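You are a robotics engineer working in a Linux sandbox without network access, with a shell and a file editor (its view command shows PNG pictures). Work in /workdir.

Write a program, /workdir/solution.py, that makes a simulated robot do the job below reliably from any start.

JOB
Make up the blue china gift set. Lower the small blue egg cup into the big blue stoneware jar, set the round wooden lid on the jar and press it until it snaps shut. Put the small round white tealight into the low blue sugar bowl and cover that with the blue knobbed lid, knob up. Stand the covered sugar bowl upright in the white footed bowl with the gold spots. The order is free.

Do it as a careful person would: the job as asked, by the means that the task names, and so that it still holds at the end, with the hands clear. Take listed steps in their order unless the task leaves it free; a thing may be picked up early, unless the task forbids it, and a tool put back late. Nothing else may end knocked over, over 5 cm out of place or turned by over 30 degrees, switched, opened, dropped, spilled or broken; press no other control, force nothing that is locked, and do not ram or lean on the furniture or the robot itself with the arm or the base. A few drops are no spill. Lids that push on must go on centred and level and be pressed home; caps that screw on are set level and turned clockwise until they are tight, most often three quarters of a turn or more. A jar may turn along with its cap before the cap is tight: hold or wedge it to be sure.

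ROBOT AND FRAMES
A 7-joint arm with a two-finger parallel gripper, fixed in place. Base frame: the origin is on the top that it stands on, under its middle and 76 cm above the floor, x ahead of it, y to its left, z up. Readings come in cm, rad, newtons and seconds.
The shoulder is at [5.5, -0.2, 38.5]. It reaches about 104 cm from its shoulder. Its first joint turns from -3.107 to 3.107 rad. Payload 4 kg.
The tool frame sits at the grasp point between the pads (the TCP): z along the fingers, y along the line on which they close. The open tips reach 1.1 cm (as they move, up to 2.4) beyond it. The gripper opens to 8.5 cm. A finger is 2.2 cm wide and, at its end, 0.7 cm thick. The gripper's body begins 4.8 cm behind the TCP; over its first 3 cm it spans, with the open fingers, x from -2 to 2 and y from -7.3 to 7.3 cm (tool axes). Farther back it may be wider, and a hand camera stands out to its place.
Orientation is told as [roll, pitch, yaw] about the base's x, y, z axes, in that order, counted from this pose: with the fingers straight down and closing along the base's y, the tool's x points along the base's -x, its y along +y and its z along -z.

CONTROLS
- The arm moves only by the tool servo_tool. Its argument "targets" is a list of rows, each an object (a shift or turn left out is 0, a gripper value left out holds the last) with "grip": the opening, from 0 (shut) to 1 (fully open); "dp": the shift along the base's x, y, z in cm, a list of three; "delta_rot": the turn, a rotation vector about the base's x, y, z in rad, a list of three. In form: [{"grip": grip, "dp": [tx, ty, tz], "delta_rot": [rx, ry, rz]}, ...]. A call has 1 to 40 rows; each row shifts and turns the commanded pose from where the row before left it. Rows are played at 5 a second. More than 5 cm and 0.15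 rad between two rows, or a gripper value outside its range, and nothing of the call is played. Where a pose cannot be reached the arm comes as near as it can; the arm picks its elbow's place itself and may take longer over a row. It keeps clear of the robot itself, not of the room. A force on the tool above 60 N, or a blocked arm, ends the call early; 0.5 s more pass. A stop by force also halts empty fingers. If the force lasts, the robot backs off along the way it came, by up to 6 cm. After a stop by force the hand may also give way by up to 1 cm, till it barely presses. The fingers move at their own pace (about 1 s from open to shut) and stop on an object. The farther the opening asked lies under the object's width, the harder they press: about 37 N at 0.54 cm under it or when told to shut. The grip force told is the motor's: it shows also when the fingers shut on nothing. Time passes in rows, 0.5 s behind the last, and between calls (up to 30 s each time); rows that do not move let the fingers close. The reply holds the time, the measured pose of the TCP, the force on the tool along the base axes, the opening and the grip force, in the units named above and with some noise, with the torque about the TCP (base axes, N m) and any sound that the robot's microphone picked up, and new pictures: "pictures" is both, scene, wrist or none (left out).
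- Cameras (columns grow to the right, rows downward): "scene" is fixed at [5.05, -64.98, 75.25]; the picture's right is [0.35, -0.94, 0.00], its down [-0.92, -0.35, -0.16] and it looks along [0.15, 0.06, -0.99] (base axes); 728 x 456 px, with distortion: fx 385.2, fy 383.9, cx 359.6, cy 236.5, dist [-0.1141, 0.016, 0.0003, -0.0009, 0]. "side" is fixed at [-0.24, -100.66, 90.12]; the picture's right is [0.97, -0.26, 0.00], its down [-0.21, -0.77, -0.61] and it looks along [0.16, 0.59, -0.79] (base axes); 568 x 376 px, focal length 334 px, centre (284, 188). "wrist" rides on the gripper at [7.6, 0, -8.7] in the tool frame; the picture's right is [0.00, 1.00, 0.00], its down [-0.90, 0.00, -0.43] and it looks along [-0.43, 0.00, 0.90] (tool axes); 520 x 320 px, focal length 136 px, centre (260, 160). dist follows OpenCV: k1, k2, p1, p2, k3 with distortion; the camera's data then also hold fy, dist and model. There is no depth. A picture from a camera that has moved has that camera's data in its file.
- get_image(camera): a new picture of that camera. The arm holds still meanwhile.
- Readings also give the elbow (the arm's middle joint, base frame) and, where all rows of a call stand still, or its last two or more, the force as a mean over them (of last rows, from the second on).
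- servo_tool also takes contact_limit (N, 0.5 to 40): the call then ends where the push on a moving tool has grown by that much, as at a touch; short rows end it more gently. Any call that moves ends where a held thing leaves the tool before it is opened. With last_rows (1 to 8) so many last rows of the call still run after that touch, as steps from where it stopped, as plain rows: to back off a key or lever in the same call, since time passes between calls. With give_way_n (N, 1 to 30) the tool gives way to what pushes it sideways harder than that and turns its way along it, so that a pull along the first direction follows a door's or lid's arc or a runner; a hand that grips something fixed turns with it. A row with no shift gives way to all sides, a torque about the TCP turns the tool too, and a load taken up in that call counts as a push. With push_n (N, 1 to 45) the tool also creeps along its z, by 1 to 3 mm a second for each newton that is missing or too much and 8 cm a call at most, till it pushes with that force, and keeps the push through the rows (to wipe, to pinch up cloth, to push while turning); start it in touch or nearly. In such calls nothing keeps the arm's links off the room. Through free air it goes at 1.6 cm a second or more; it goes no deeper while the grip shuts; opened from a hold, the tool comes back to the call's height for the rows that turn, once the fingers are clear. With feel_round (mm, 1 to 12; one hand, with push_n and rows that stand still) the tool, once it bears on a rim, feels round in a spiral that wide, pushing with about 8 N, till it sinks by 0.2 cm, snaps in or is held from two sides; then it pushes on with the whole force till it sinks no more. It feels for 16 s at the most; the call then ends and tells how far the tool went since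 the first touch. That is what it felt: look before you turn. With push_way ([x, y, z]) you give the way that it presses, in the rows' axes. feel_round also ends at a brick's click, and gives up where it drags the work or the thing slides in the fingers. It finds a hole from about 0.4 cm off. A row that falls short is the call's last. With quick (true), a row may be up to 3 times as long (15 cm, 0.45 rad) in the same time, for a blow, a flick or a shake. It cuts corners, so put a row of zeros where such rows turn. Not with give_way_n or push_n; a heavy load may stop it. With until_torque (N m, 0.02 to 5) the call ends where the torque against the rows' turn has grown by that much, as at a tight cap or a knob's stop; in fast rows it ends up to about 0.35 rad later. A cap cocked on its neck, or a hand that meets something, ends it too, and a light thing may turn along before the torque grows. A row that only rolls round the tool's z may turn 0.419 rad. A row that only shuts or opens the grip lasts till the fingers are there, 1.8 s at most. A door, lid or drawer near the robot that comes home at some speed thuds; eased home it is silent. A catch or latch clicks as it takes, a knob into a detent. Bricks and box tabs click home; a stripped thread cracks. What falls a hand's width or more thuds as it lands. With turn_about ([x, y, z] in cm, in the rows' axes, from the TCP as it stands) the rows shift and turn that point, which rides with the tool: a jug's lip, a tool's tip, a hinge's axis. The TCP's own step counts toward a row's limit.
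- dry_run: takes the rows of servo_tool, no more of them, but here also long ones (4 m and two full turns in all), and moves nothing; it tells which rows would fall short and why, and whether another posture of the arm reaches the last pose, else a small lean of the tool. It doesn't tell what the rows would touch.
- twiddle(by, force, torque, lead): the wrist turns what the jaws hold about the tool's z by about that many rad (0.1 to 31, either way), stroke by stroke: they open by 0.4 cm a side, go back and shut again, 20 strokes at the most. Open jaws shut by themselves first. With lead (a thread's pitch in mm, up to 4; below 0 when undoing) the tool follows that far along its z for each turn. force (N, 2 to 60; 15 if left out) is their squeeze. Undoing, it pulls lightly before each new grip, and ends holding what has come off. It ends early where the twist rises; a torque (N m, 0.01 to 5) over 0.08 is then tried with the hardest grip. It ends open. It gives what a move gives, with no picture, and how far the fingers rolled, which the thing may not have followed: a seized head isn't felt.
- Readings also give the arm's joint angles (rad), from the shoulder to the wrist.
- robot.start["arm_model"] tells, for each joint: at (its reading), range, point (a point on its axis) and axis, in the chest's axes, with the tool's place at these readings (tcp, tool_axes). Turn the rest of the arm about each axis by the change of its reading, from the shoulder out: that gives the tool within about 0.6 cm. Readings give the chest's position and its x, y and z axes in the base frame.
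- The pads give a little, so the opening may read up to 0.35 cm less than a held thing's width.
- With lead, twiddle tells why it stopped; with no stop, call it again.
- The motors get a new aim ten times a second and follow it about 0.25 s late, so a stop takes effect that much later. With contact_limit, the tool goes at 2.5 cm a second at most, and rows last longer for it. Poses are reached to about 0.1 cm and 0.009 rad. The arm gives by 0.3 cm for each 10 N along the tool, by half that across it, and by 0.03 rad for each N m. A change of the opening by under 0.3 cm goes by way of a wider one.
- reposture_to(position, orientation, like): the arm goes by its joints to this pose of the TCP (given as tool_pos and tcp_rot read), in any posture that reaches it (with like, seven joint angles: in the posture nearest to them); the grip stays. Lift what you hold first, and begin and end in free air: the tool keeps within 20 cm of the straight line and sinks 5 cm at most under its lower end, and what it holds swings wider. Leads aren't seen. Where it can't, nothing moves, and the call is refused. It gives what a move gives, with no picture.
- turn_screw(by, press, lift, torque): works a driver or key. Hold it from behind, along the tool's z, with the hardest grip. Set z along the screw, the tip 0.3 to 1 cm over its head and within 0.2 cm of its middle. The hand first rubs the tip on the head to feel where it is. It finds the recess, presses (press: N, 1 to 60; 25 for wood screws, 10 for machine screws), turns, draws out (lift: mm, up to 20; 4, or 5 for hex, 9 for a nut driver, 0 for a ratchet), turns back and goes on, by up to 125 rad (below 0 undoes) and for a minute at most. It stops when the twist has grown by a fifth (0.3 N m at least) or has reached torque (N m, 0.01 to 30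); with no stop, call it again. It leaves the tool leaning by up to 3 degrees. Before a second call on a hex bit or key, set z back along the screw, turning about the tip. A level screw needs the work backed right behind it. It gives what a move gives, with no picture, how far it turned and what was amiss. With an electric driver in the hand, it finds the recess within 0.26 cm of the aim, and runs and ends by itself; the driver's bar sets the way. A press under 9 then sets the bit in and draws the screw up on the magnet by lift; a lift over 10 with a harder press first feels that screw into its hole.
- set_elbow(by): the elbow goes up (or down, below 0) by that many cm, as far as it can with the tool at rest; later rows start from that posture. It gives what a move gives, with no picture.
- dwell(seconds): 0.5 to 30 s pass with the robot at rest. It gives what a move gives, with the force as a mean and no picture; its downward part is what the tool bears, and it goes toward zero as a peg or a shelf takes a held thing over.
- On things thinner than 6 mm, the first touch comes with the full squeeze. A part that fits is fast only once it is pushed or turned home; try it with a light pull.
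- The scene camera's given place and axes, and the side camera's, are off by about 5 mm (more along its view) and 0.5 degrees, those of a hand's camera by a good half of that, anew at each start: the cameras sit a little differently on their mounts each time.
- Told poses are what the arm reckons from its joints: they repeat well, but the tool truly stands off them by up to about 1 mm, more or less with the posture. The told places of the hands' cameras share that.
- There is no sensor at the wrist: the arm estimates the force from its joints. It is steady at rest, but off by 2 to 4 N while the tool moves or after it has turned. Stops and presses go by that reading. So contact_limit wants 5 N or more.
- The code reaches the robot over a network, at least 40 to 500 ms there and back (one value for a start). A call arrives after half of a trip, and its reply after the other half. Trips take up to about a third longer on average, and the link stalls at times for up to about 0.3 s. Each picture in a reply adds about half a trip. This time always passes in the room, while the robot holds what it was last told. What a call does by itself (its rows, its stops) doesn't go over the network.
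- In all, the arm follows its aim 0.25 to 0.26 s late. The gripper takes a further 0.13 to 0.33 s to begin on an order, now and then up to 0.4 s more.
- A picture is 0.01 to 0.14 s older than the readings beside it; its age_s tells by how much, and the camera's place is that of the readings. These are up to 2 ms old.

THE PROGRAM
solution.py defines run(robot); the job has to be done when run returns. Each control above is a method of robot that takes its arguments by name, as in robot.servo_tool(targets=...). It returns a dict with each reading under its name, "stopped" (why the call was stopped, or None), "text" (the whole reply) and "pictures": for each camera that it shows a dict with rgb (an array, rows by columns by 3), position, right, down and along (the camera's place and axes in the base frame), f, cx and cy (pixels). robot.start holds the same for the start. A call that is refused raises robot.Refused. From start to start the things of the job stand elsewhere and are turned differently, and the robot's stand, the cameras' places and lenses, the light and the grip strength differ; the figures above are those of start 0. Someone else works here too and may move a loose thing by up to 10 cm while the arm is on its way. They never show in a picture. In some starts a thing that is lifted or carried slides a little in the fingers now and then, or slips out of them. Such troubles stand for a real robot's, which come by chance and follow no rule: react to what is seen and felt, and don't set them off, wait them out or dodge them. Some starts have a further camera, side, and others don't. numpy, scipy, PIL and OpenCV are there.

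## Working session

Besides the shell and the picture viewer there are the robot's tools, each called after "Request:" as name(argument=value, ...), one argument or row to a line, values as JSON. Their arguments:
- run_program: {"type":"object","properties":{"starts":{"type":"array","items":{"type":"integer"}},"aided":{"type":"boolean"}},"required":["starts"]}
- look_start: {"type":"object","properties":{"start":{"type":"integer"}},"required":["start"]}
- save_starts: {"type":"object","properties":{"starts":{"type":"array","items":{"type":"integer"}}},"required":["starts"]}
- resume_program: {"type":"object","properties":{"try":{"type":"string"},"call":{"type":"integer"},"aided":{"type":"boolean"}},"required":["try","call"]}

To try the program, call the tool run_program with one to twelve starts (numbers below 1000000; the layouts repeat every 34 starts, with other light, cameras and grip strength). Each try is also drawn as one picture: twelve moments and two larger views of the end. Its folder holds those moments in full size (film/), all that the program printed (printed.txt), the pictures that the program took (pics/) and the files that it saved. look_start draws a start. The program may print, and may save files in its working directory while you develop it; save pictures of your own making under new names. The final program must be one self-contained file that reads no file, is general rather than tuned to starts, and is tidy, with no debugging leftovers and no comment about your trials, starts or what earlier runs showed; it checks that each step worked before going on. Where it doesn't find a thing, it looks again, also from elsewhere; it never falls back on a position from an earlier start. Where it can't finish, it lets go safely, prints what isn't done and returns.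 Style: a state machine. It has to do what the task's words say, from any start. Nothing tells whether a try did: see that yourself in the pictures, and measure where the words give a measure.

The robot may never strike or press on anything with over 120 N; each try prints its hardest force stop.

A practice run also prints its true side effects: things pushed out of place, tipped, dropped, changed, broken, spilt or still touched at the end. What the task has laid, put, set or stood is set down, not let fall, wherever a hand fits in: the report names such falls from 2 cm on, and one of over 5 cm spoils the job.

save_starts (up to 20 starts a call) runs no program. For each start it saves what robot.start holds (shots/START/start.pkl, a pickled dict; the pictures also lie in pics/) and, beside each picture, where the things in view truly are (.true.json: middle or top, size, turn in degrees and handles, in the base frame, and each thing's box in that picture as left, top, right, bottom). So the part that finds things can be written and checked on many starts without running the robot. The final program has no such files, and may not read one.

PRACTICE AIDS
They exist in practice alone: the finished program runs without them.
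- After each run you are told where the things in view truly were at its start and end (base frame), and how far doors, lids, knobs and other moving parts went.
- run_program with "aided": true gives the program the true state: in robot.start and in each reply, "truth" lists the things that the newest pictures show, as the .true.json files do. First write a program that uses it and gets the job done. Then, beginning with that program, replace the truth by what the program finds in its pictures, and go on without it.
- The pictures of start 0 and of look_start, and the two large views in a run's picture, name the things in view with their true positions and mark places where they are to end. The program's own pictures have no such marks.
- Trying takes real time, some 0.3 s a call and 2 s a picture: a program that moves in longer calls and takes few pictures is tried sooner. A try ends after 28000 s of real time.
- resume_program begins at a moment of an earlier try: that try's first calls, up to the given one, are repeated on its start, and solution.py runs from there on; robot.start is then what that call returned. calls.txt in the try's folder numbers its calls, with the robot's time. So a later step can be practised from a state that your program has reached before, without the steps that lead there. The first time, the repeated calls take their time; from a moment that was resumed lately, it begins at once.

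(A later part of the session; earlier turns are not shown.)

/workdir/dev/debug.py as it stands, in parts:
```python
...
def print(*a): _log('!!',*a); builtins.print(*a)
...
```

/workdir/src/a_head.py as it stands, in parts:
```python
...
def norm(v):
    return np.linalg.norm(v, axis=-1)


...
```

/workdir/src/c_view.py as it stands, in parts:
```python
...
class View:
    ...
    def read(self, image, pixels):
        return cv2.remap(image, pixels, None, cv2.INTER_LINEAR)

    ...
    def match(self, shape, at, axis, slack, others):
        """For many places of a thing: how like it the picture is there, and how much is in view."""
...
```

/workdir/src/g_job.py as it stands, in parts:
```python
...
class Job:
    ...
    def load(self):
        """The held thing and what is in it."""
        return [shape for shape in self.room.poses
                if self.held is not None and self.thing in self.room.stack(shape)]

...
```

```bash
cd /workdir && cat > mv.py <<'EOF'
import pickle,glob,sys,re,numpy as np
np.set_printoptions(precision=1,suppress=True)
for d in sorted(sum([glob.glob(a) for a in sys.argv[1:]],[])):
    L=open(d+'/log.txt').read().split('\n'); st={}; cur=''
    for l in L:
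        if l.startswith('=='): cur=l[3:].split(' cpu')[0]
        m=re.match(r'\s+#(\d+)',l)
        if m: st[int(m.group(1))]=cur
    C=pickle.load(open(d+'/calls.pkl','rb')); last={}; cur=''; out=[]
    for i,(n,k,r) in enumerate(C):
        cur=st.get(i,cur)
        for t in r.get('truth') or []:
            c=np.array(t.get('centre',t.get('top',[0,0,0])))
            if t['name'] in last:
                c0,s0=last[t['name']]
                if np.linalg.norm(c-c0)>1.5 and abs(c[2]-c0[2])<0.15 and not (t['name']=='lid' and 'SLIDE' in cur+s0) and c[2]<7: out.append('%s %.0f [%s > %s]'%(t['name'],np.linalg.norm(c-c0),s0,cur))
            last[t['name']]=c,cur
    print(d,out)
EOF
python mv.py 'runs/018_*' 'runs/015_*'
```

```text
runs/015_start0 ['towel tassel 2 [SURVEY None > SURVEY None]', 'towel tassel 2 [SURVEY None > SURVEY None]', 'towel tassel 2 [SURVEY None > SURVEY None]', 'towel tassel 10 [SURVEY None > SURVEY None]', 'towel tassel 7 [SURVEY None > SURVEY None]', 'towel tassel 10 [SURVEY None > SURVEY None]', 'towel tassel 10 [RECOVER knobbed lid > RECOVER knobbed lid]', 'towel tassel 10 [RECOVER knobbed lid > RECOVER knobbed lid]', 'towel tassel 5 [RECOVER knobbed lid > RECOVER knobbed lid]', 'towel tassel 5 [RECOVER knobbed lid > RECOVER knobbed lid]', 'towel tassel 10 [RECOVER knobbed lid > RECOVER knobbed lid]', 'towel tassel 7 [RECOVER knobbed lid > RECOVER knobbed lid]', 'towel tassel 5 [CARRY egg cup > CARRY egg cup]', 'towel tassel 10 [CARRY egg cup > CARRY egg cup]', 'towel tassel 10 [CARRY egg cup > CARRY egg cup]', 'towel tassel 10 [CARRY egg cup > CARRY egg cup]', 'towel tassel 10 [CHECK egg cup > CHECK egg cup]', 'towel tassel 10 [CHECK egg cup > CHECK egg cup]', 'towel tassel 10 [LAY wooden lid > LAY wooden lid]', 'towel tassel 10 [LAY wooden lid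 > LAY wooden lid]', 'towel tassel 10 [LAY wooden lid > LAY wooden lid]', 'towel tassel 10 [LAY wooden lid > LAY wooden lid]', 'towel tassel 10 [CENTRE wooden lid > CENTRE wooden lid]', 'towel tassel 10 [CENTRE wooden lid > CENTRE wooden lid]', 'towel tassel 10 [CENTRE wooden lid > CENTRE wooden lid]', 'towel tassel 10 [CENTRE wooden lid > CENTRE wooden lid]', 'towel tassel 10 [CENTRE wooden lid > CENTRE wooden lid]', 'towel tassel 5 [CENTRE wooden lid > PRESS wooden lid]', 'towel tassel 7 [CHECK wooden lid > CHECK wooden lid]']
runs/015_start1 ['towel tassel 2 [ > ]', 'towel tassel 2 [ > ]', 'towel tassel 6 [ > SURVEY None]', 'towel tassel 2 [SURVEY None > SURVEY None]', 'towel tassel 6 [SURVEY None > SURVEY None]', 'towel tassel 2 [SURVEY None > SURVEY None]', 'towel tassel 6 [SURVEY None > SURVEY None]', 'towel tassel 2 [SURVEY None > SURVEY None]', 'towel tassel 6 [SURVEY None > SURVEY None]', 'towel tassel 2 [SURVEY None > SURVEY None]', 'towel tassel 6 [SURVEY None > SURVEY None]', 'sugar bowl lid 7 [GRASP knobbed lid > GRASP knobbed lid]', 'towel tassel 2 [CARRY egg cup > CARRY egg cup]', 'towel tassel 6 [CARRY egg cup > CARRY egg cup]', 'towel tassel 2 [CARRY egg cup > CARRY egg cup]', 'towel tassel 6 [CARRY egg cup > CARRY egg cup]', 'towel tassel 5 [CARRY egg cup > CARRY egg cup]', 'towel tassel 5 [CARRY egg cup > SET_DOWN egg cup]', 'towel tassel 5 [SET_DOWN egg cup > SET_DOWN egg cup]', 'towel tassel 5 [SET_DOWN egg cup > SET_DOWN egg cup]', 'towel tassel 5 [SET_DOWN egg cup > SET_DOWN egg cup]', 'towel tassel 5 [SET_DOWN egg cup > SET_DOWN egg cup]', 'towel tassel 5 [SET_DOWN egg cup > SET_DOWN egg cup]', 'towel tassel 5 [SET_DOWN egg cup > SET_DOWN egg cup]', 'towel tassel 5 [SET_DOWN egg cup > CHECK egg cup]', 'towel tassel 2 [CHECK egg cup > CHECK egg cup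]', 'towel tassel 2 [CHECK egg cup > CHECK egg cup]', 'towel tassel 8 [CHECK egg cup > CHECK egg cup]', 'towel tassel 2 [CHECK egg cup > CHECK egg cup]', 'towel tassel 2 [CHECK egg cup > CHECK egg cup]', 'towel tassel 8 [CHECK egg cup > CHECK egg cup]', 'towel tassel 2 [CHECK egg cup > CHECK egg cup]', 'towel tassel 6 [CHECK egg cup > CHECK egg cup]', 'towel tassel 2 [CHECK egg cup > CHECK egg cup]', 'towel tassel 6 [CHECK egg cup > CHECK egg cup]', 'towel tassel 2 [CHECK egg cup > CHECK egg cup]', 'towel tassel 6 [CHECK egg cup > CHECK egg cup]', 'towel tassel 2 [CHECK egg cup > CHECK egg cup]', 'towel tassel 6 [CHECK egg cup > SLIDE wooden lid]', 'towel tassel 2 [SLIDE wooden lid > SLIDE wooden lid]', 'towel tassel 2 [SLIDE wooden lid > SLIDE wooden lid]', 'towel tassel 8 [SLIDE wooden lid > SLIDE wooden lid]', 'towel tassel 2 [SLIDE wooden lid > SLIDE wooden lid]', 'towel tassel 2 [SLIDE wooden lid > SLIDE wooden lid]', 'towel tassel 8 [SLIDE wooden lid > SLIDE wooden lid]', 'towel tassel 2 [SLIDE wooden lid > SLIDE wooden lid]', 'towel tassel 6 [SLIDE wooden lid > SLIDE wooden lid]', 'towel tassel 2 [SLIDE wooden lid > SLIDE wooden lid]', 'towel tassel 2 [SLIDE wooden lid > SLIDE wooden lid]', 'towel tassel 8 [SLIDE wooden lid > SLIDE wooden lid]', 'towel tassel 2 [SLIDE wooden lid > SLIDE wooden lid]', 'towel tassel 2 [SLIDE wooden lid > SLIDE wooden lid]', 'towel tassel 8 [SLIDE wooden lid > SLIDE wooden lid]', 'towel tassel 2 [SLIDE wooden lid > SLIDE wooden lid]', 'towel tassel 2 [SLIDE wooden lid > SLIDE wooden lid]', 'towel tassel 8 [SLIDE wooden lid > SLIDE wooden lid]', 'towel tassel 2 [SLIDE wooden lid > SLIDE wooden lid]', 'towel tassel 6 [SLIDE wooden lid > SLIDE wooden lid]', 'towel tassel 2 [SLIDE wooden lid > SLIDE wooden lid]', 'towel tassel 6 [SLIDE wooden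 lid > SLIDE wooden lid]', 'towel tassel 2 [SLIDE wooden lid > SLIDE wooden lid]', 'towel tassel 2 [SLIDE wooden lid > SLIDE wooden lid]', 'towel tassel 8 [SLIDE wooden lid > SLIDE wooden lid]', 'towel tassel 2 [SLIDE wooden lid > SLIDE wooden lid]', 'towel tassel 2 [SLIDE wooden lid > SLIDE wooden lid]', 'towel tassel 8 [SLIDE wooden lid > PINCH wooden lid]', 'towel tassel 5 [PINCH wooden lid > PINCH wooden lid]', 'towel tassel 2 [LAY wooden lid > LAY wooden lid]', 'towel tassel 6 [LAY wooden lid > LAY wooden lid]', 'towel tassel 2 [LAY wooden lid > LAY wooden lid]', 'towel tassel 6 [LAY wooden lid > LAY wooden lid]', 'towel tassel 2 [LAY wooden lid > LAY wooden lid]', 'towel tassel 6 [LAY wooden lid > LAY wooden lid]', 'towel tassel 2 [LAY wooden lid > LAY wooden lid]', 'towel tassel 6 [LAY wooden lid > LAY wooden lid]', 'towel tassel 2 [LAY wooden lid > LAY wooden lid]', 'towel tassel 6 [LAY wooden lid > LAY wooden lid]', 'towel tassel 2 [LAY wooden lid > LAY wooden lid]', 'towel tassel 6 [LAY wooden lid > LAY wooden lid]', 'towel tassel 2 [LAY wooden lid > LAY wooden lid]', 'towel tassel 6 [LAY wooden lid > LAY wooden lid]', 'towel tassel 2 [LAY wooden lid > LAY wooden lid]', 'towel tassel 6 [LAY wooden lid > LAY wooden lid]', 'towel tassel 2 [LAY wooden lid > LAY wooden lid]', 'towel tassel 6 [LAY wooden lid > CENTRE wooden lid]', 'towel tassel 2 [CENTRE wooden lid > CENTRE wooden lid]', 'towel tassel 2 [CENTRE wooden lid > CENTRE wooden lid]', 'towel tassel 8 [CENTRE wooden lid > CENTRE wooden lid]', 'towel tassel 2 [CENTRE wooden lid > CENTRE wooden lid]', 'towel tassel 2 [CENTRE wooden lid > CENTRE wooden lid]', 'towel tassel 8 [CENTRE wooden lid > CENTRE wooden lid]', 'towel tassel 2 [CENTRE wooden lid > CENTRE wooden lid]', 'towel tassel 6 [CENTRE wooden lid >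 CENTRE wooden lid]', 'towel tassel 2 [CENTRE wooden lid > CENTRE wooden lid]', 'towel tassel 6 [CENTRE wooden lid > CENTRE wooden lid]', 'towel tassel 2 [CENTRE wooden lid > CENTRE wooden lid]', 'towel tassel 6 [CENTRE wooden lid > CENTRE wooden lid]', 'towel tassel 2 [CENTRE wooden lid > CENTRE wooden lid]', 'towel tassel 6 [CENTRE wooden lid > CENTRE wooden lid]', 'towel tassel 2 [CENTRE wooden lid > CENTRE wooden lid]', 'towel tassel 6 [CENTRE wooden lid > CENTRE wooden lid]', 'towel tassel 2 [CENTRE wooden lid > CENTRE wooden lid]', 'towel tassel 6 [CENTRE wooden lid > CENTRE wooden lid]', 'towel tassel 5 [CENTRE wooden lid > CENTRE wooden lid]', 'towel tassel 5 [CENTRE wooden lid > CENTRE wooden lid]', 'towel tassel 2 [CENTRE wooden lid > CENTRE wooden lid]', 'towel tassel 6 [CENTRE wooden lid > CENTRE wooden lid]', 'towel tassel 5 [CENTRE wooden lid > CENTRE wooden lid]', 'towel tassel 5 [CENTRE wooden lid > CENTRE wooden lid]', 'towel tassel 2 [CENTRE wooden lid > CENTRE wooden lid]', 'towel tassel 6 [CENTRE wooden lid > CENTRE wooden lid]', 'towel tassel 2 [CENTRE wooden lid > CENTRE wooden lid]', 'towel tassel 2 [CENTRE wooden lid > CENTRE wooden lid]', 'towel tassel 8 [CENTRE wooden lid > CENTRE wooden lid]', 'towel tassel 5 [CENTRE wooden lid > CENTRE wooden lid]', 'towel tassel 5 [CENTRE wooden lid > CENTRE wooden lid]', 'towel tassel 5 [CENTRE wooden lid > CENTRE wooden lid]', 'towel tassel 5 [CENTRE wooden lid > CENTRE wooden lid]', 'towel tassel 5 [CENTRE wooden lid > CENTRE wooden lid]', 'towel tassel 5 [CENTRE wooden lid > CENTRE wooden lid]', 'towel tassel 2 [CENTRE wooden lid > CENTRE wooden lid]', 'towel tassel 6 [CENTRE wooden lid > CENTRE wooden lid]', 'towel tassel 2 [CENTRE wooden lid > CENTRE wooden lid]', 'towel tassel 2 [CENTRE wooden lid > CENTRE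 wooden lid]', 'towel tassel 8 [CENTRE wooden lid > CENTRE wooden lid]', 'towel tassel 5 [CENTRE wooden lid > CENTRE wooden lid]', 'towel tassel 2 [CENTRE wooden lid > CENTRE wooden lid]', 'towel tassel 6 [CENTRE wooden lid > CENTRE wooden lid]', 'towel tassel 5 [CENTRE wooden lid > CENTRE wooden lid]', 'towel tassel 5 [CENTRE wooden lid > CENTRE wooden lid]', 'towel tassel 5 [CENTRE wooden lid > CENTRE wooden lid]', 'towel tassel 5 [CENTRE wooden lid > CENTRE wooden lid]', 'towel tassel 2 [CENTRE wooden lid > CENTRE wooden lid]', 'towel tassel 6 [CENTRE wooden lid > CENTRE wooden lid]', 'towel tassel 2 [CENTRE wooden lid > CENTRE wooden lid]', 'towel tassel 2 [CENTRE wooden lid > CENTRE wooden lid]', 'towel tassel 8 [CENTRE wooden lid > CENTRE wooden lid]', 'towel tassel 5 [CENTRE wooden lid > CENTRE wooden lid]', 'towel tassel 5 [CENTRE wooden lid > CENTRE wooden lid]', 'towel tassel 5 [CENTRE wooden lid > CENTRE wooden lid]', 'towel tassel 5 [CENTRE wooden lid > CENTRE wooden lid]', 'towel tassel 5 [CENTRE wooden lid > CENTRE wooden lid]', 'towel tassel 5 [CENTRE wooden lid > CENTRE wooden lid]', 'towel tassel 5 [CENTRE wooden lid > CENTRE wooden lid]', 'towel tassel 2 [CENTRE wooden lid > CENTRE wooden lid]', 'towel tassel 6 [CENTRE wooden lid > CENTRE wooden lid]', 'towel tassel 2 [CENTRE wooden lid > CENTRE wooden lid]', 'towel tassel 2 [CENTRE wooden lid > CENTRE wooden lid]', 'towel tassel 8 [CENTRE wooden lid > CENTRE wooden lid]', 'towel tassel 5 [CENTRE wooden lid > CENTRE wooden lid]', 'towel tassel 5 [CENTRE wooden lid > CENTRE wooden lid]', 'towel tassel 5 [CENTRE wooden lid > CENTRE wooden lid]', 'towel tassel 5 [CENTRE wooden lid > CENTRE wooden lid]', 'towel tassel 2 [CENTRE wooden lid > CENTRE wooden lid]', 'towel tassel 6 [CENTRE wooden lid > CENTRE wooden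 lid]', 'towel tassel 2 [CENTRE wooden lid > CENTRE wooden lid]', 'towel tassel 6 [CENTRE wooden lid > CENTRE wooden lid]', 'towel tassel 5 [CENTRE wooden lid > CENTRE wooden lid]', 'towel tassel 5 [CENTRE wooden lid > CENTRE wooden lid]', 'towel tassel 5 [CENTRE wooden lid > CENTRE wooden lid]', 'towel tassel 5 [CENTRE wooden lid > RECOVER wooden lid]', 'towel tassel 5 [RECOVER wooden lid > RECOVER wooden lid]', 'towel tassel 5 [RECOVER wooden lid > RECOVER wooden lid]', 'towel tassel 2 [RECOVER wooden lid > RECOVER wooden lid]', 'towel tassel 2 [RECOVER wooden lid > RECOVER wooden lid]', 'towel tassel 8 [RECOVER wooden lid > RECOVER wooden lid]', 'towel tassel 2 [RECOVER wooden lid > RECOVER wooden lid]', 'towel tassel 2 [RECOVER wooden lid > RECOVER wooden lid]', 'towel tassel 8 [RECOVER wooden lid > RECOVER wooden lid]', 'towel tassel 2 [RECOVER wooden lid > RECOVER wooden lid]', 'towel tassel 6 [RECOVER wooden lid > RECOVER wooden lid]', 'towel tassel 2 [RECOVER wooden lid > RECOVER wooden lid]', 'towel tassel 6 [RECOVER wooden lid > RECOVER wooden lid]', 'towel tassel 2 [RECOVER wooden lid > RECOVER wooden lid]', 'towel tassel 6 [RECOVER wooden lid > RECOVER wooden lid]', 'towel tassel 2 [RECOVER wooden lid > RECOVER wooden lid]', 'towel tassel 6 [RECOVER wooden lid > CENTRE wooden lid]', 'towel tassel 2 [CENTRE wooden lid > CENTRE wooden lid]', 'towel tassel 2 [CENTRE wooden lid > CENTRE wooden lid]', 'towel tassel 8 [CENTRE wooden lid > CENTRE wooden lid]', 'towel tassel 2 [CENTRE wooden lid > CENTRE wooden lid]', 'towel tassel 2 [CENTRE wooden lid > CENTRE wooden lid]', 'towel tassel 8 [CENTRE wooden lid > CENTRE wooden lid]', 'towel tassel 2 [CENTRE wooden lid > CENTRE wooden lid]', 'towel tassel 6 [CENTRE wooden lid > CENTRE wooden lid]', 'towel tassel 2 [CENTRE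 wooden lid > CENTRE wooden lid]', 'towel tassel 6 [CENTRE wooden lid > CENTRE wooden lid]', 'towel tassel 2 [CENTRE wooden lid > CENTRE wooden lid]', 'towel tassel 6 [CENTRE wooden lid > CENTRE wooden lid]', 'towel tassel 2 [CENTRE wooden lid > CENTRE wooden lid]', 'towel tassel 6 [CENTRE wooden lid > CENTRE wooden lid]', 'towel tassel 5 [CENTRE wooden lid > CENTRE wooden lid]', 'towel tassel 5 [CENTRE wooden lid > CENTRE wooden lid]', 'towel tassel 5 [CENTRE wooden lid > CENTRE wooden lid]', 'towel tassel 5 [CENTRE wooden lid > CENTRE wooden lid]', 'towel tassel 5 [CENTRE wooden lid > CENTRE wooden lid]', 'towel tassel 5 [CENTRE wooden lid > CENTRE wooden lid]', 'towel tassel 2 [CENTRE wooden lid > CENTRE wooden lid]', 'towel tassel 2 [CENTRE wooden lid > CENTRE wooden lid]', 'towel tassel 8 [CENTRE wooden lid > CENTRE wooden lid]', 'towel tassel 2 [CENTRE wooden lid > CENTRE wooden lid]', 'towel tassel 2 [CENTRE wooden lid > CENTRE wooden lid]', 'towel tassel 8 [CENTRE wooden lid > CENTRE wooden lid]', 'towel tassel 5 [CENTRE wooden lid > CENTRE wooden lid]', 'towel tassel 5 [CENTRE wooden lid > CENTRE wooden lid]', 'towel tassel 2 [CENTRE wooden lid > CENTRE wooden lid]', 'towel tassel 2 [CENTRE wooden lid > CENTRE wooden lid]', 'towel tassel 8 [CENTRE wooden lid > CENTRE wooden lid]', 'towel tassel 2 [CENTRE wooden lid > CENTRE wooden lid]', 'towel tassel 2 [CENTRE wooden lid > CENTRE wooden lid]', 'towel tassel 8 [CENTRE wooden lid > CENTRE wooden lid]', 'towel tassel 2 [CENTRE wooden lid > CENTRE wooden lid]', 'towel tassel 6 [CENTRE wooden lid > CENTRE wooden lid]', 'towel tassel 2 [CENTRE wooden lid > CENTRE wooden lid]', 'towel tassel 6 [CENTRE wooden lid > CENTRE wooden lid]', 'towel tassel 2 [CENTRE wooden lid > CENTRE wooden lid]', 'towel tassel 2 [CENTRE wooden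 lid > CENTRE wooden lid]', 'towel tassel 8 [CENTRE wooden lid > CENTRE wooden lid]', 'towel tassel 2 [CENTRE wooden lid > CENTRE wooden lid]', 'towel tassel 2 [CENTRE wooden lid > CENTRE wooden lid]', 'towel tassel 8 [CENTRE wooden lid > CENTRE wooden lid]', 'towel tassel 5 [CENTRE wooden lid > CENTRE wooden lid]', 'towel tassel 5 [CENTRE wooden lid > PRESS wooden lid]', 'towel tassel 5 [PRESS wooden lid > PRESS wooden lid]', 'towel tassel 5 [PRESS wooden lid > PRESS wooden lid]', 'towel tassel 5 [PRESS wooden lid > PRESS wooden lid]', 'towel tassel 5 [PRESS wooden lid > PRESS wooden lid]', 'towel tassel 5 [PRESS wooden lid > PRESS wooden lid]', 'towel tassel 5 [PRESS wooden lid > PRESS wooden lid]', 'towel tassel 5 [PRESS wooden lid > PRESS wooden lid]', 'towel tassel 5 [PRESS wooden lid > PRESS wooden lid]', 'towel tassel 5 [PRESS wooden lid > RECOVER wooden lid]', 'towel tassel 5 [RECOVER wooden lid > RECOVER wooden lid]', 'towel tassel 5 [RECOVER wooden lid > RECOVER wooden lid]', 'towel tassel 2 [RECOVER wooden lid > RECOVER wooden lid]', 'towel tassel 2 [RECOVER wooden lid > RECOVER wooden lid]', 'towel tassel 8 [RECOVER wooden lid > RECOVER wooden lid]', 'towel tassel 2 [RECOVER wooden lid > RECOVER wooden lid]', 'towel tassel 2 [RECOVER wooden lid > RECOVER wooden lid]', 'towel tassel 8 [RECOVER wooden lid > RECOVER wooden lid]', 'towel tassel 2 [RECOVER wooden lid > RECOVER wooden lid]', 'towel tassel 6 [RECOVER wooden lid > RECOVER wooden lid]', 'towel tassel 2 [RECOVER wooden lid > RECOVER wooden lid]', 'towel tassel 6 [RECOVER wooden lid > RECOVER wooden lid]', 'towel tassel 2 [RECOVER wooden lid > RECOVER wooden lid]', 'towel tassel 6 [RECOVER wooden lid > RECOVER wooden lid]', 'towel tassel 2 [RECOVER wooden lid > RECOVER wooden lid]', 'towel tassel 6 [RECOVER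 wooden lid > CENTRE wooden lid]', 'towel tassel 2 [CENTRE wooden lid > CENTRE wooden lid]', 'towel tassel 2 [CENTRE wooden lid > CENTRE wooden lid]', 'towel tassel 8 [CENTRE wooden lid > CENTRE wooden lid]', 'towel tassel 2 [CENTRE wooden lid > CENTRE wooden lid]', 'towel tassel 2 [CENTRE wooden lid > CENTRE wooden lid]', 'towel tassel 8 [CENTRE wooden lid > CENTRE wooden lid]', 'towel tassel 2 [CENTRE wooden lid > CENTRE wooden lid]', 'towel tassel 6 [CENTRE wooden lid > CENTRE wooden lid]', 'towel tassel 2 [CENTRE wooden lid > CENTRE wooden lid]', 'towel tassel 6 [CENTRE wooden lid > CENTRE wooden lid]', 'towel tassel 2 [CENTRE wooden lid > CENTRE wooden lid]', 'towel tassel 6 [CENTRE wooden lid > CENTRE wooden lid]', 'towel tassel 2 [CENTRE wooden lid > CENTRE wooden lid]', 'towel tassel 6 [CENTRE wooden lid > CENTRE wooden lid]', 'towel tassel 2 [CENTRE wooden lid > CENTRE wooden lid]', 'towel tassel 2 [CENTRE wooden lid > CENTRE wooden lid]', 'towel tassel 8 [CENTRE wooden lid > CENTRE wooden lid]', 'towel tassel 2 [CENTRE wooden lid > CENTRE wooden lid]', 'towel tassel 2 [CENTRE wooden lid > CENTRE wooden lid]', 'towel tassel 8 [CENTRE wooden lid > CENTRE wooden lid]', 'towel tassel 5 [CENTRE wooden lid > CENTRE wooden lid]', 'towel tassel 5 [CENTRE wooden lid > CENTRE wooden lid]', 'towel tassel 2 [CENTRE wooden lid > CENTRE wooden lid]', 'towel tassel 2 [CENTRE wooden lid > CENTRE wooden lid]', 'towel tassel 8 [CENTRE wooden lid > CENTRE wooden lid]', 'towel tassel 2 [CENTRE wooden lid > CENTRE wooden lid]', 'towel tassel 2 [CENTRE wooden lid > CENTRE wooden lid]', 'towel tassel 8 [CENTRE wooden lid > PRESS wooden lid]', 'towel tassel 5 [PRESS wooden lid > PRESS wooden lid]', 'towel tassel 5 [PRESS wooden lid > PRESS wooden lid]', 'towel tassel 5 [PRESS wooden lid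 > PRESS wooden lid]', 'towel tassel 5 [PRESS wooden lid > PRESS wooden lid]', 'towel tassel 5 [PRESS wooden lid > PRESS wooden lid]', 'towel tassel 5 [PRESS wooden lid > PRESS wooden lid]', 'towel tassel 5 [PRESS wooden lid > PRESS wooden lid]', 'towel tassel 5 [PRESS wooden lid > PRESS wooden lid]', 'towel tassel 5 [PRESS wooden lid > PRESS wooden lid]', 'towel tassel 5 [PRESS wooden lid > PRESS wooden lid]', 'towel tassel 5 [PRESS wooden lid > RECOVER wooden lid]', 'towel tassel 5 [RECOVER wooden lid > RECOVER wooden lid]', 'towel tassel 5 [RECOVER wooden lid > RECOVER wooden lid]', 'towel tassel 2 [RECOVER wooden lid > RECOVER wooden lid]', 'towel tassel 2 [RECOVER wooden lid > RECOVER wooden lid]', 'towel tassel 8 [RECOVER wooden lid > RECOVER wooden lid]', 'towel tassel 2 [RECOVER wooden lid > RECOVER wooden lid]', 'towel tassel 2 [RECOVER wooden lid > RECOVER wooden lid]', 'towel tassel 8 [RECOVER wooden lid > RECOVER wooden lid]', 'towel tassel 2 [RECOVER wooden lid > RECOVER wooden lid]', 'towel tassel 6 [RECOVER wooden lid > RECOVER wooden lid]', 'towel tassel 2 [RECOVER wooden lid > RECOVER wooden lid]', 'towel tassel 6 [RECOVER wooden lid > RECOVER wooden lid]', 'towel tassel 2 [RECOVER wooden lid > RECOVER wooden lid]', 'towel tassel 6 [RECOVER wooden lid > RECOVER wooden lid]', 'towel tassel 2 [RECOVER wooden lid > RECOVER wooden lid]', 'towel tassel 6 [RECOVER wooden lid > CENTRE wooden lid]', 'towel tassel 2 [CENTRE wooden lid > CENTRE wooden lid]', 'towel tassel 2 [CENTRE wooden lid > CENTRE wooden lid]', 'towel tassel 8 [CENTRE wooden lid > CENTRE wooden lid]', 'towel tassel 2 [CENTRE wooden lid > CENTRE wooden lid]', 'towel tassel 2 [CENTRE wooden lid > CENTRE wooden lid]', 'towel tassel 8 [CENTRE wooden lid > CENTRE wooden lid]', 'towel tassel 2 [CENTRE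 wooden lid > CENTRE wooden lid]', 'towel tassel 6 [CENTRE wooden lid > CENTRE wooden lid]', 'towel tassel 2 [CENTRE wooden lid > CENTRE wooden lid]', 'towel tassel 6 [CENTRE wooden lid > CENTRE wooden lid]', 'towel tassel 2 [CENTRE wooden lid > CENTRE wooden lid]', 'towel tassel 6 [CENTRE wooden lid > CENTRE wooden lid]', 'towel tassel 2 [CENTRE wooden lid > CENTRE wooden lid]', 'towel tassel 6 [CENTRE wooden lid > CENTRE wooden lid]', 'towel tassel 2 [CENTRE wooden lid > CENTRE wooden lid]', 'towel tassel 6 [CENTRE wooden lid > CENTRE wooden lid]', 'towel tassel 2 [CENTRE wooden lid > CENTRE wooden lid]', 'towel tassel 6 [CENTRE wooden lid > CENTRE wooden lid]', 'towel tassel 2 [CENTRE wooden lid > CENTRE wooden lid]', 'towel tassel 2 [CENTRE wooden lid > CENTRE wooden lid]', 'towel tassel 8 [CENTRE wooden lid > CENTRE wooden lid]', 'towel tassel 2 [CENTRE wooden lid > CENTRE wooden lid]', 'towel tassel 2 [CENTRE wooden lid > CENTRE wooden lid]', 'towel tassel 8 [CENTRE wooden lid > PRESS wooden lid]', 'towel tassel 5 [PRESS wooden lid > PRESS wooden lid]', 'towel tassel 5 [PRESS wooden lid > PRESS wooden lid]', 'towel tassel 5 [PRESS wooden lid > PRESS wooden lid]', 'towel tassel 5 [PRESS wooden lid > PRESS wooden lid]', 'towel tassel 5 [PRESS wooden lid > PRESS wooden lid]', 'towel tassel 5 [PRESS wooden lid > PRESS wooden lid]', 'towel tassel 5 [PRESS wooden lid > PRESS wooden lid]', 'towel tassel 5 [PRESS wooden lid > PRESS wooden lid]', 'towel tassel 5 [PRESS wooden lid > PRESS wooden lid]', 'towel tassel 5 [PRESS wooden lid > RECOVER wooden lid]', 'towel tassel 5 [RECOVER wooden lid > RECOVER wooden lid]', 'towel tassel 5 [RECOVER wooden lid > RECOVER wooden lid]', 'towel tassel 2 [RECOVER wooden lid > RECOVER wooden lid]', 'towel tassel 2 [RECOVER wooden lid > RECOVER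 wooden lid]', 'towel tassel 8 [RECOVER wooden lid > RECOVER wooden lid]', 'towel tassel 2 [RECOVER wooden lid > RECOVER wooden lid]', 'towel tassel 2 [RECOVER wooden lid > RECOVER wooden lid]', 'towel tassel 8 [RECOVER wooden lid > RECOVER wooden lid]', 'towel tassel 2 [RECOVER wooden lid > RECOVER wooden lid]', 'towel tassel 6 [RECOVER wooden lid > RECOVER wooden lid]', 'towel tassel 2 [RECOVER wooden lid > RECOVER wooden lid]', 'towel tassel 6 [RECOVER wooden lid > RECOVER wooden lid]', 'towel tassel 2 [RECOVER wooden lid > RECOVER wooden lid]', 'towel tassel 6 [RECOVER wooden lid > RECOVER wooden lid]', 'towel tassel 2 [RECOVER wooden lid > RECOVER wooden lid]', 'towel tassel 6 [RECOVER wooden lid > CENTRE wooden lid]', 'towel tassel 2 [CENTRE wooden lid > CENTRE wooden lid]', 'towel tassel 2 [CENTRE wooden lid > CENTRE wooden lid]', 'towel tassel 8 [CENTRE wooden lid > CENTRE wooden lid]', 'towel tassel 2 [CENTRE wooden lid > CENTRE wooden lid]', 'towel tassel 2 [CENTRE wooden lid > CENTRE wooden lid]', 'towel tassel 8 [CENTRE wooden lid > CENTRE wooden lid]', 'towel tassel 2 [CENTRE wooden lid > CENTRE wooden lid]', 'towel tassel 6 [CENTRE wooden lid > CENTRE wooden lid]', 'towel tassel 2 [CENTRE wooden lid > CENTRE wooden lid]', 'towel tassel 6 [CENTRE wooden lid > CENTRE wooden lid]', 'towel tassel 2 [CENTRE wooden lid > CENTRE wooden lid]', 'towel tassel 6 [CENTRE wooden lid > CENTRE wooden lid]', 'towel tassel 2 [CENTRE wooden lid > CENTRE wooden lid]', 'towel tassel 6 [CENTRE wooden lid > PRESS wooden lid]', 'towel tassel 5 [PRESS wooden lid > PRESS wooden lid]', 'towel tassel 5 [PRESS wooden lid > PRESS wooden lid]', 'towel tassel 5 [PRESS wooden lid > PRESS wooden lid]', 'towel tassel 5 [PRESS wooden lid > PRESS wooden lid]', 'towel tassel 5 [PRESS wooden lid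 > PRESS wooden lid]', 'towel tassel 5 [PRESS wooden lid > PRESS wooden lid]', 'towel tassel 5 [PRESS wooden lid > PRESS wooden lid]', 'towel tassel 5 [PRESS wooden lid > PRESS wooden lid]', 'towel tassel 5 [PRESS wooden lid > PRESS wooden lid]', 'towel tassel 5 [PRESS wooden lid > PRESS wooden lid]', 'towel tassel 5 [PRESS wooden lid > PRESS wooden lid]', 'towel tassel 5 [PRESS wooden lid > PRESS wooden lid]', 'towel tassel 5 [PRESS wooden lid > RECOVER wooden lid]', 'towel tassel 5 [RECOVER wooden lid > RECOVER wooden lid]', 'towel tassel 5 [RECOVER wooden lid > RECOVER wooden lid]', 'towel tassel 2 [RECOVER wooden lid > RECOVER wooden lid]', 'towel tassel 2 [RECOVER wooden lid > RECOVER wooden lid]', 'towel tassel 8 [RECOVER wooden lid > RECOVER wooden lid]', 'towel tassel 2 [RECOVER wooden lid > RECOVER wooden lid]', 'towel tassel 2 [RECOVER wooden lid > RECOVER wooden lid]', 'towel tassel 8 [RECOVER wooden lid > RECOVER wooden lid]', 'towel tassel 2 [RECOVER wooden lid > RECOVER wooden lid]', 'towel tassel 6 [RECOVER wooden lid > RECOVER wooden lid]', 'towel tassel 2 [RECOVER wooden lid > RECOVER wooden lid]', 'towel tassel 6 [RECOVER wooden lid > RECOVER wooden lid]', 'towel tassel 2 [RECOVER wooden lid > RECOVER wooden lid]', 'towel tassel 6 [RECOVER wooden lid > RECOVER wooden lid]', 'towel tassel 2 [RECOVER wooden lid > RECOVER wooden lid]', 'towel tassel 6 [RECOVER wooden lid > CENTRE wooden lid]', 'towel tassel 2 [CENTRE wooden lid > CENTRE wooden lid]', 'towel tassel 2 [CENTRE wooden lid > CENTRE wooden lid]', 'towel tassel 8 [CENTRE wooden lid > CENTRE wooden lid]', 'towel tassel 2 [CENTRE wooden lid > CENTRE wooden lid]', 'towel tassel 2 [CENTRE wooden lid > CENTRE wooden lid]', 'towel tassel 8 [CENTRE wooden lid > CENTRE wooden lid]', 'towel tassel 2 [CENTRE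 wooden lid > CENTRE wooden lid]', 'towel tassel 6 [CENTRE wooden lid > CENTRE wooden lid]', 'towel tassel 2 [CENTRE wooden lid > CENTRE wooden lid]', 'towel tassel 6 [CENTRE wooden lid > CENTRE wooden lid]', 'towel tassel 2 [CENTRE wooden lid > CENTRE wooden lid]', 'towel tassel 6 [CENTRE wooden lid > CENTRE wooden lid]', 'towel tassel 2 [CENTRE wooden lid > CENTRE wooden lid]', 'towel tassel 6 [CENTRE wooden lid > CENTRE wooden lid]', 'towel tassel 2 [CENTRE wooden lid > CENTRE wooden lid]', 'towel tassel 6 [CENTRE wooden lid > CENTRE wooden lid]', 'towel tassel 2 [CENTRE wooden lid > CENTRE wooden lid]', 'towel tassel 6 [CENTRE wooden lid > CENTRE wooden lid]', 'towel tassel 2 [CENTRE wooden lid > CENTRE wooden lid]', 'towel tassel 6 [CENTRE wooden lid > CENTRE wooden lid]', 'towel tassel 2 [CENTRE wooden lid > CENTRE wooden lid]', 'towel tassel 2 [CENTRE wooden lid > CENTRE wooden lid]', 'towel tassel 8 [CENTRE wooden lid > CENTRE wooden lid]', 'towel tassel 2 [CENTRE wooden lid > CENTRE wooden lid]', 'towel tassel 6 [CENTRE wooden lid > CENTRE wooden lid]', 'towel tassel 2 [CENTRE wooden lid > CENTRE wooden lid]', 'towel tassel 6 [CENTRE wooden lid > CENTRE wooden lid]', 'towel tassel 2 [CENTRE wooden lid > CENTRE wooden lid]', 'towel tassel 6 [CENTRE wooden lid > CENTRE wooden lid]', 'towel tassel 2 [CENTRE wooden lid > CENTRE wooden lid]', 'towel tassel 2 [CENTRE wooden lid > CENTRE wooden lid]', 'towel tassel 8 [CENTRE wooden lid > CENTRE wooden lid]', 'towel tassel 2 [CENTRE wooden lid > CENTRE wooden lid]', 'towel tassel 6 [CENTRE wooden lid > CENTRE wooden lid]', 'towel tassel 2 [CENTRE wooden lid > CENTRE wooden lid]', 'towel tassel 6 [CENTRE wooden lid > CENTRE wooden lid]', 'towel tassel 2 [CENTRE wooden lid > CENTRE wooden lid]', 'towel tassel 6 [CENTRE wooden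 lid > CENTRE wooden lid]', 'towel tassel 2 [CENTRE wooden lid > CENTRE wooden lid]', 'towel tassel 2 [CENTRE wooden lid > CENTRE wooden lid]', 'towel tassel 8 [CENTRE wooden lid > CENTRE wooden lid]', 'towel tassel 2 [CENTRE wooden lid > CENTRE wooden lid]', 'towel tassel 6 [CENTRE wooden lid > CENTRE wooden lid]', 'towel tassel 2 [CENTRE wooden lid > CENTRE wooden lid]', 'towel tassel 6 [CENTRE wooden lid > CENTRE wooden lid]', 'towel tassel 2 [CENTRE wooden lid > CENTRE wooden lid]', 'towel tassel 2 [CENTRE wooden lid > CENTRE wooden lid]', 'towel tassel 8 [CENTRE wooden lid > CENTRE wooden lid]', 'towel tassel 2 [CENTRE wooden lid > CENTRE wooden lid]', 'towel tassel 2 [CENTRE wooden lid > CENTRE wooden lid]', 'towel tassel 8 [CENTRE wooden lid > CENTRE wooden lid]', 'towel tassel 2 [CENTRE wooden lid > CENTRE wooden lid]', 'towel tassel 6 [CENTRE wooden lid > CENTRE wooden lid]', 'towel tassel 2 [CENTRE wooden lid > CENTRE wooden lid]', 'towel tassel 6 [CENTRE wooden lid > CENTRE wooden lid]', 'towel tassel 2 [CENTRE wooden lid > CENTRE wooden lid]', 'towel tassel 6 [CENTRE wooden lid > CENTRE wooden lid]', 'towel tassel 2 [CENTRE wooden lid > CENTRE wooden lid]', 'towel tassel 2 [CENTRE wooden lid > CENTRE wooden lid]', 'towel tassel 8 [CENTRE wooden lid > PRESS wooden lid]', 'towel tassel 5 [PRESS wooden lid > PRESS wooden lid]', 'towel tassel 5 [PRESS wooden lid > PRESS wooden lid]', 'towel tassel 5 [PRESS wooden lid > PRESS wooden lid]', 'towel tassel 5 [PRESS wooden lid > PRESS wooden lid]', 'towel tassel 5 [PRESS wooden lid > PRESS wooden lid]', 'towel tassel 5 [PRESS wooden lid > PRESS wooden lid]', 'towel tassel 5 [PRESS wooden lid > PRESS wooden lid]', 'towel tassel 5 [PRESS wooden lid > PRESS wooden lid]', 'towel tassel 5 [PRESS wooden lid > CHECK wooden lid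]', 'towel tassel 5 [CHECK wooden lid > CHECK wooden lid]', 'towel tassel 5 [CHECK wooden lid > CHECK wooden lid]', 'towel tassel 2 [CHECK wooden lid > CHECK wooden lid]', 'towel tassel 6 [CHECK wooden lid > CHECK wooden lid]', 'towel tassel 2 [CHECK wooden lid > CHECK wooden lid]', 'towel tassel 2 [CHECK wooden lid > CHECK wooden lid]', 'towel tassel 8 [CHECK wooden lid > FINISH wooden lid]', 'towel tassel 2 [FINISH wooden lid > FINISH wooden lid]', 'towel tassel 2 [FINISH wooden lid > FINISH wooden lid]', 'towel tassel 8 [FINISH wooden lid > FINISH wooden lid]', 'towel tassel 2 [FINISH wooden lid > FINISH wooden lid]', 'towel tassel 6 [FINISH wooden lid > FINISH wooden lid]', 'towel tassel 2 [FINISH wooden lid > FINISH wooden lid]']
< truncated lines 3-14 >
... 2 [CENTRE wooden lid > CENTRE wooden lid]', 'towel tassel 6 [CENTRE wooden lid > CENTRE wooden lid]', 'towel tassel 5 [CENTRE wooden lid > CENTRE wooden lid]', 'towel tassel 5 [CENTRE wooden lid > CENTRE wooden lid]', 'towel tassel 5 [CENTRE wooden lid > CENTRE wooden lid]', 'towel tassel 5 [CENTRE wooden lid > CENTRE wooden lid]', 'towel tassel 5 [CENTRE wooden lid > CENTRE wooden lid]', 'towel tassel 5 [CENTRE wooden lid > CENTRE wooden lid]', 'towel tassel 5 [CENTRE wooden lid > CENTRE wooden lid]', 'towel tassel 5 [CENTRE wooden lid > CENTRE wooden lid]', 'towel tassel 2 [CENTRE wooden lid > CENTRE wooden lid]', 'towel tassel 6 [CENTRE wooden lid > CENTRE wooden lid]', 'towel tassel 2 [CENTRE wooden lid > CENTRE wooden lid]', 'towel tassel 6 [CENTRE wooden lid > PRESS wooden lid]', 'towel tassel 2 [CHECK wooden lid > CHECK wooden lid]', 'towel tassel 6 [CHECK wooden lid > CHECK wooden lid]', 'towel tassel 2 [CHECK wooden lid > CHECK wooden lid]', 'towel tassel 6 [CHECK wooden lid > FINISH wooden lid]', 'towel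 tassel 5 [FINISH wooden lid > FINISH wooden lid]', 'towel tassel 5 [FINISH wooden lid > FINISH wooden lid]']
```

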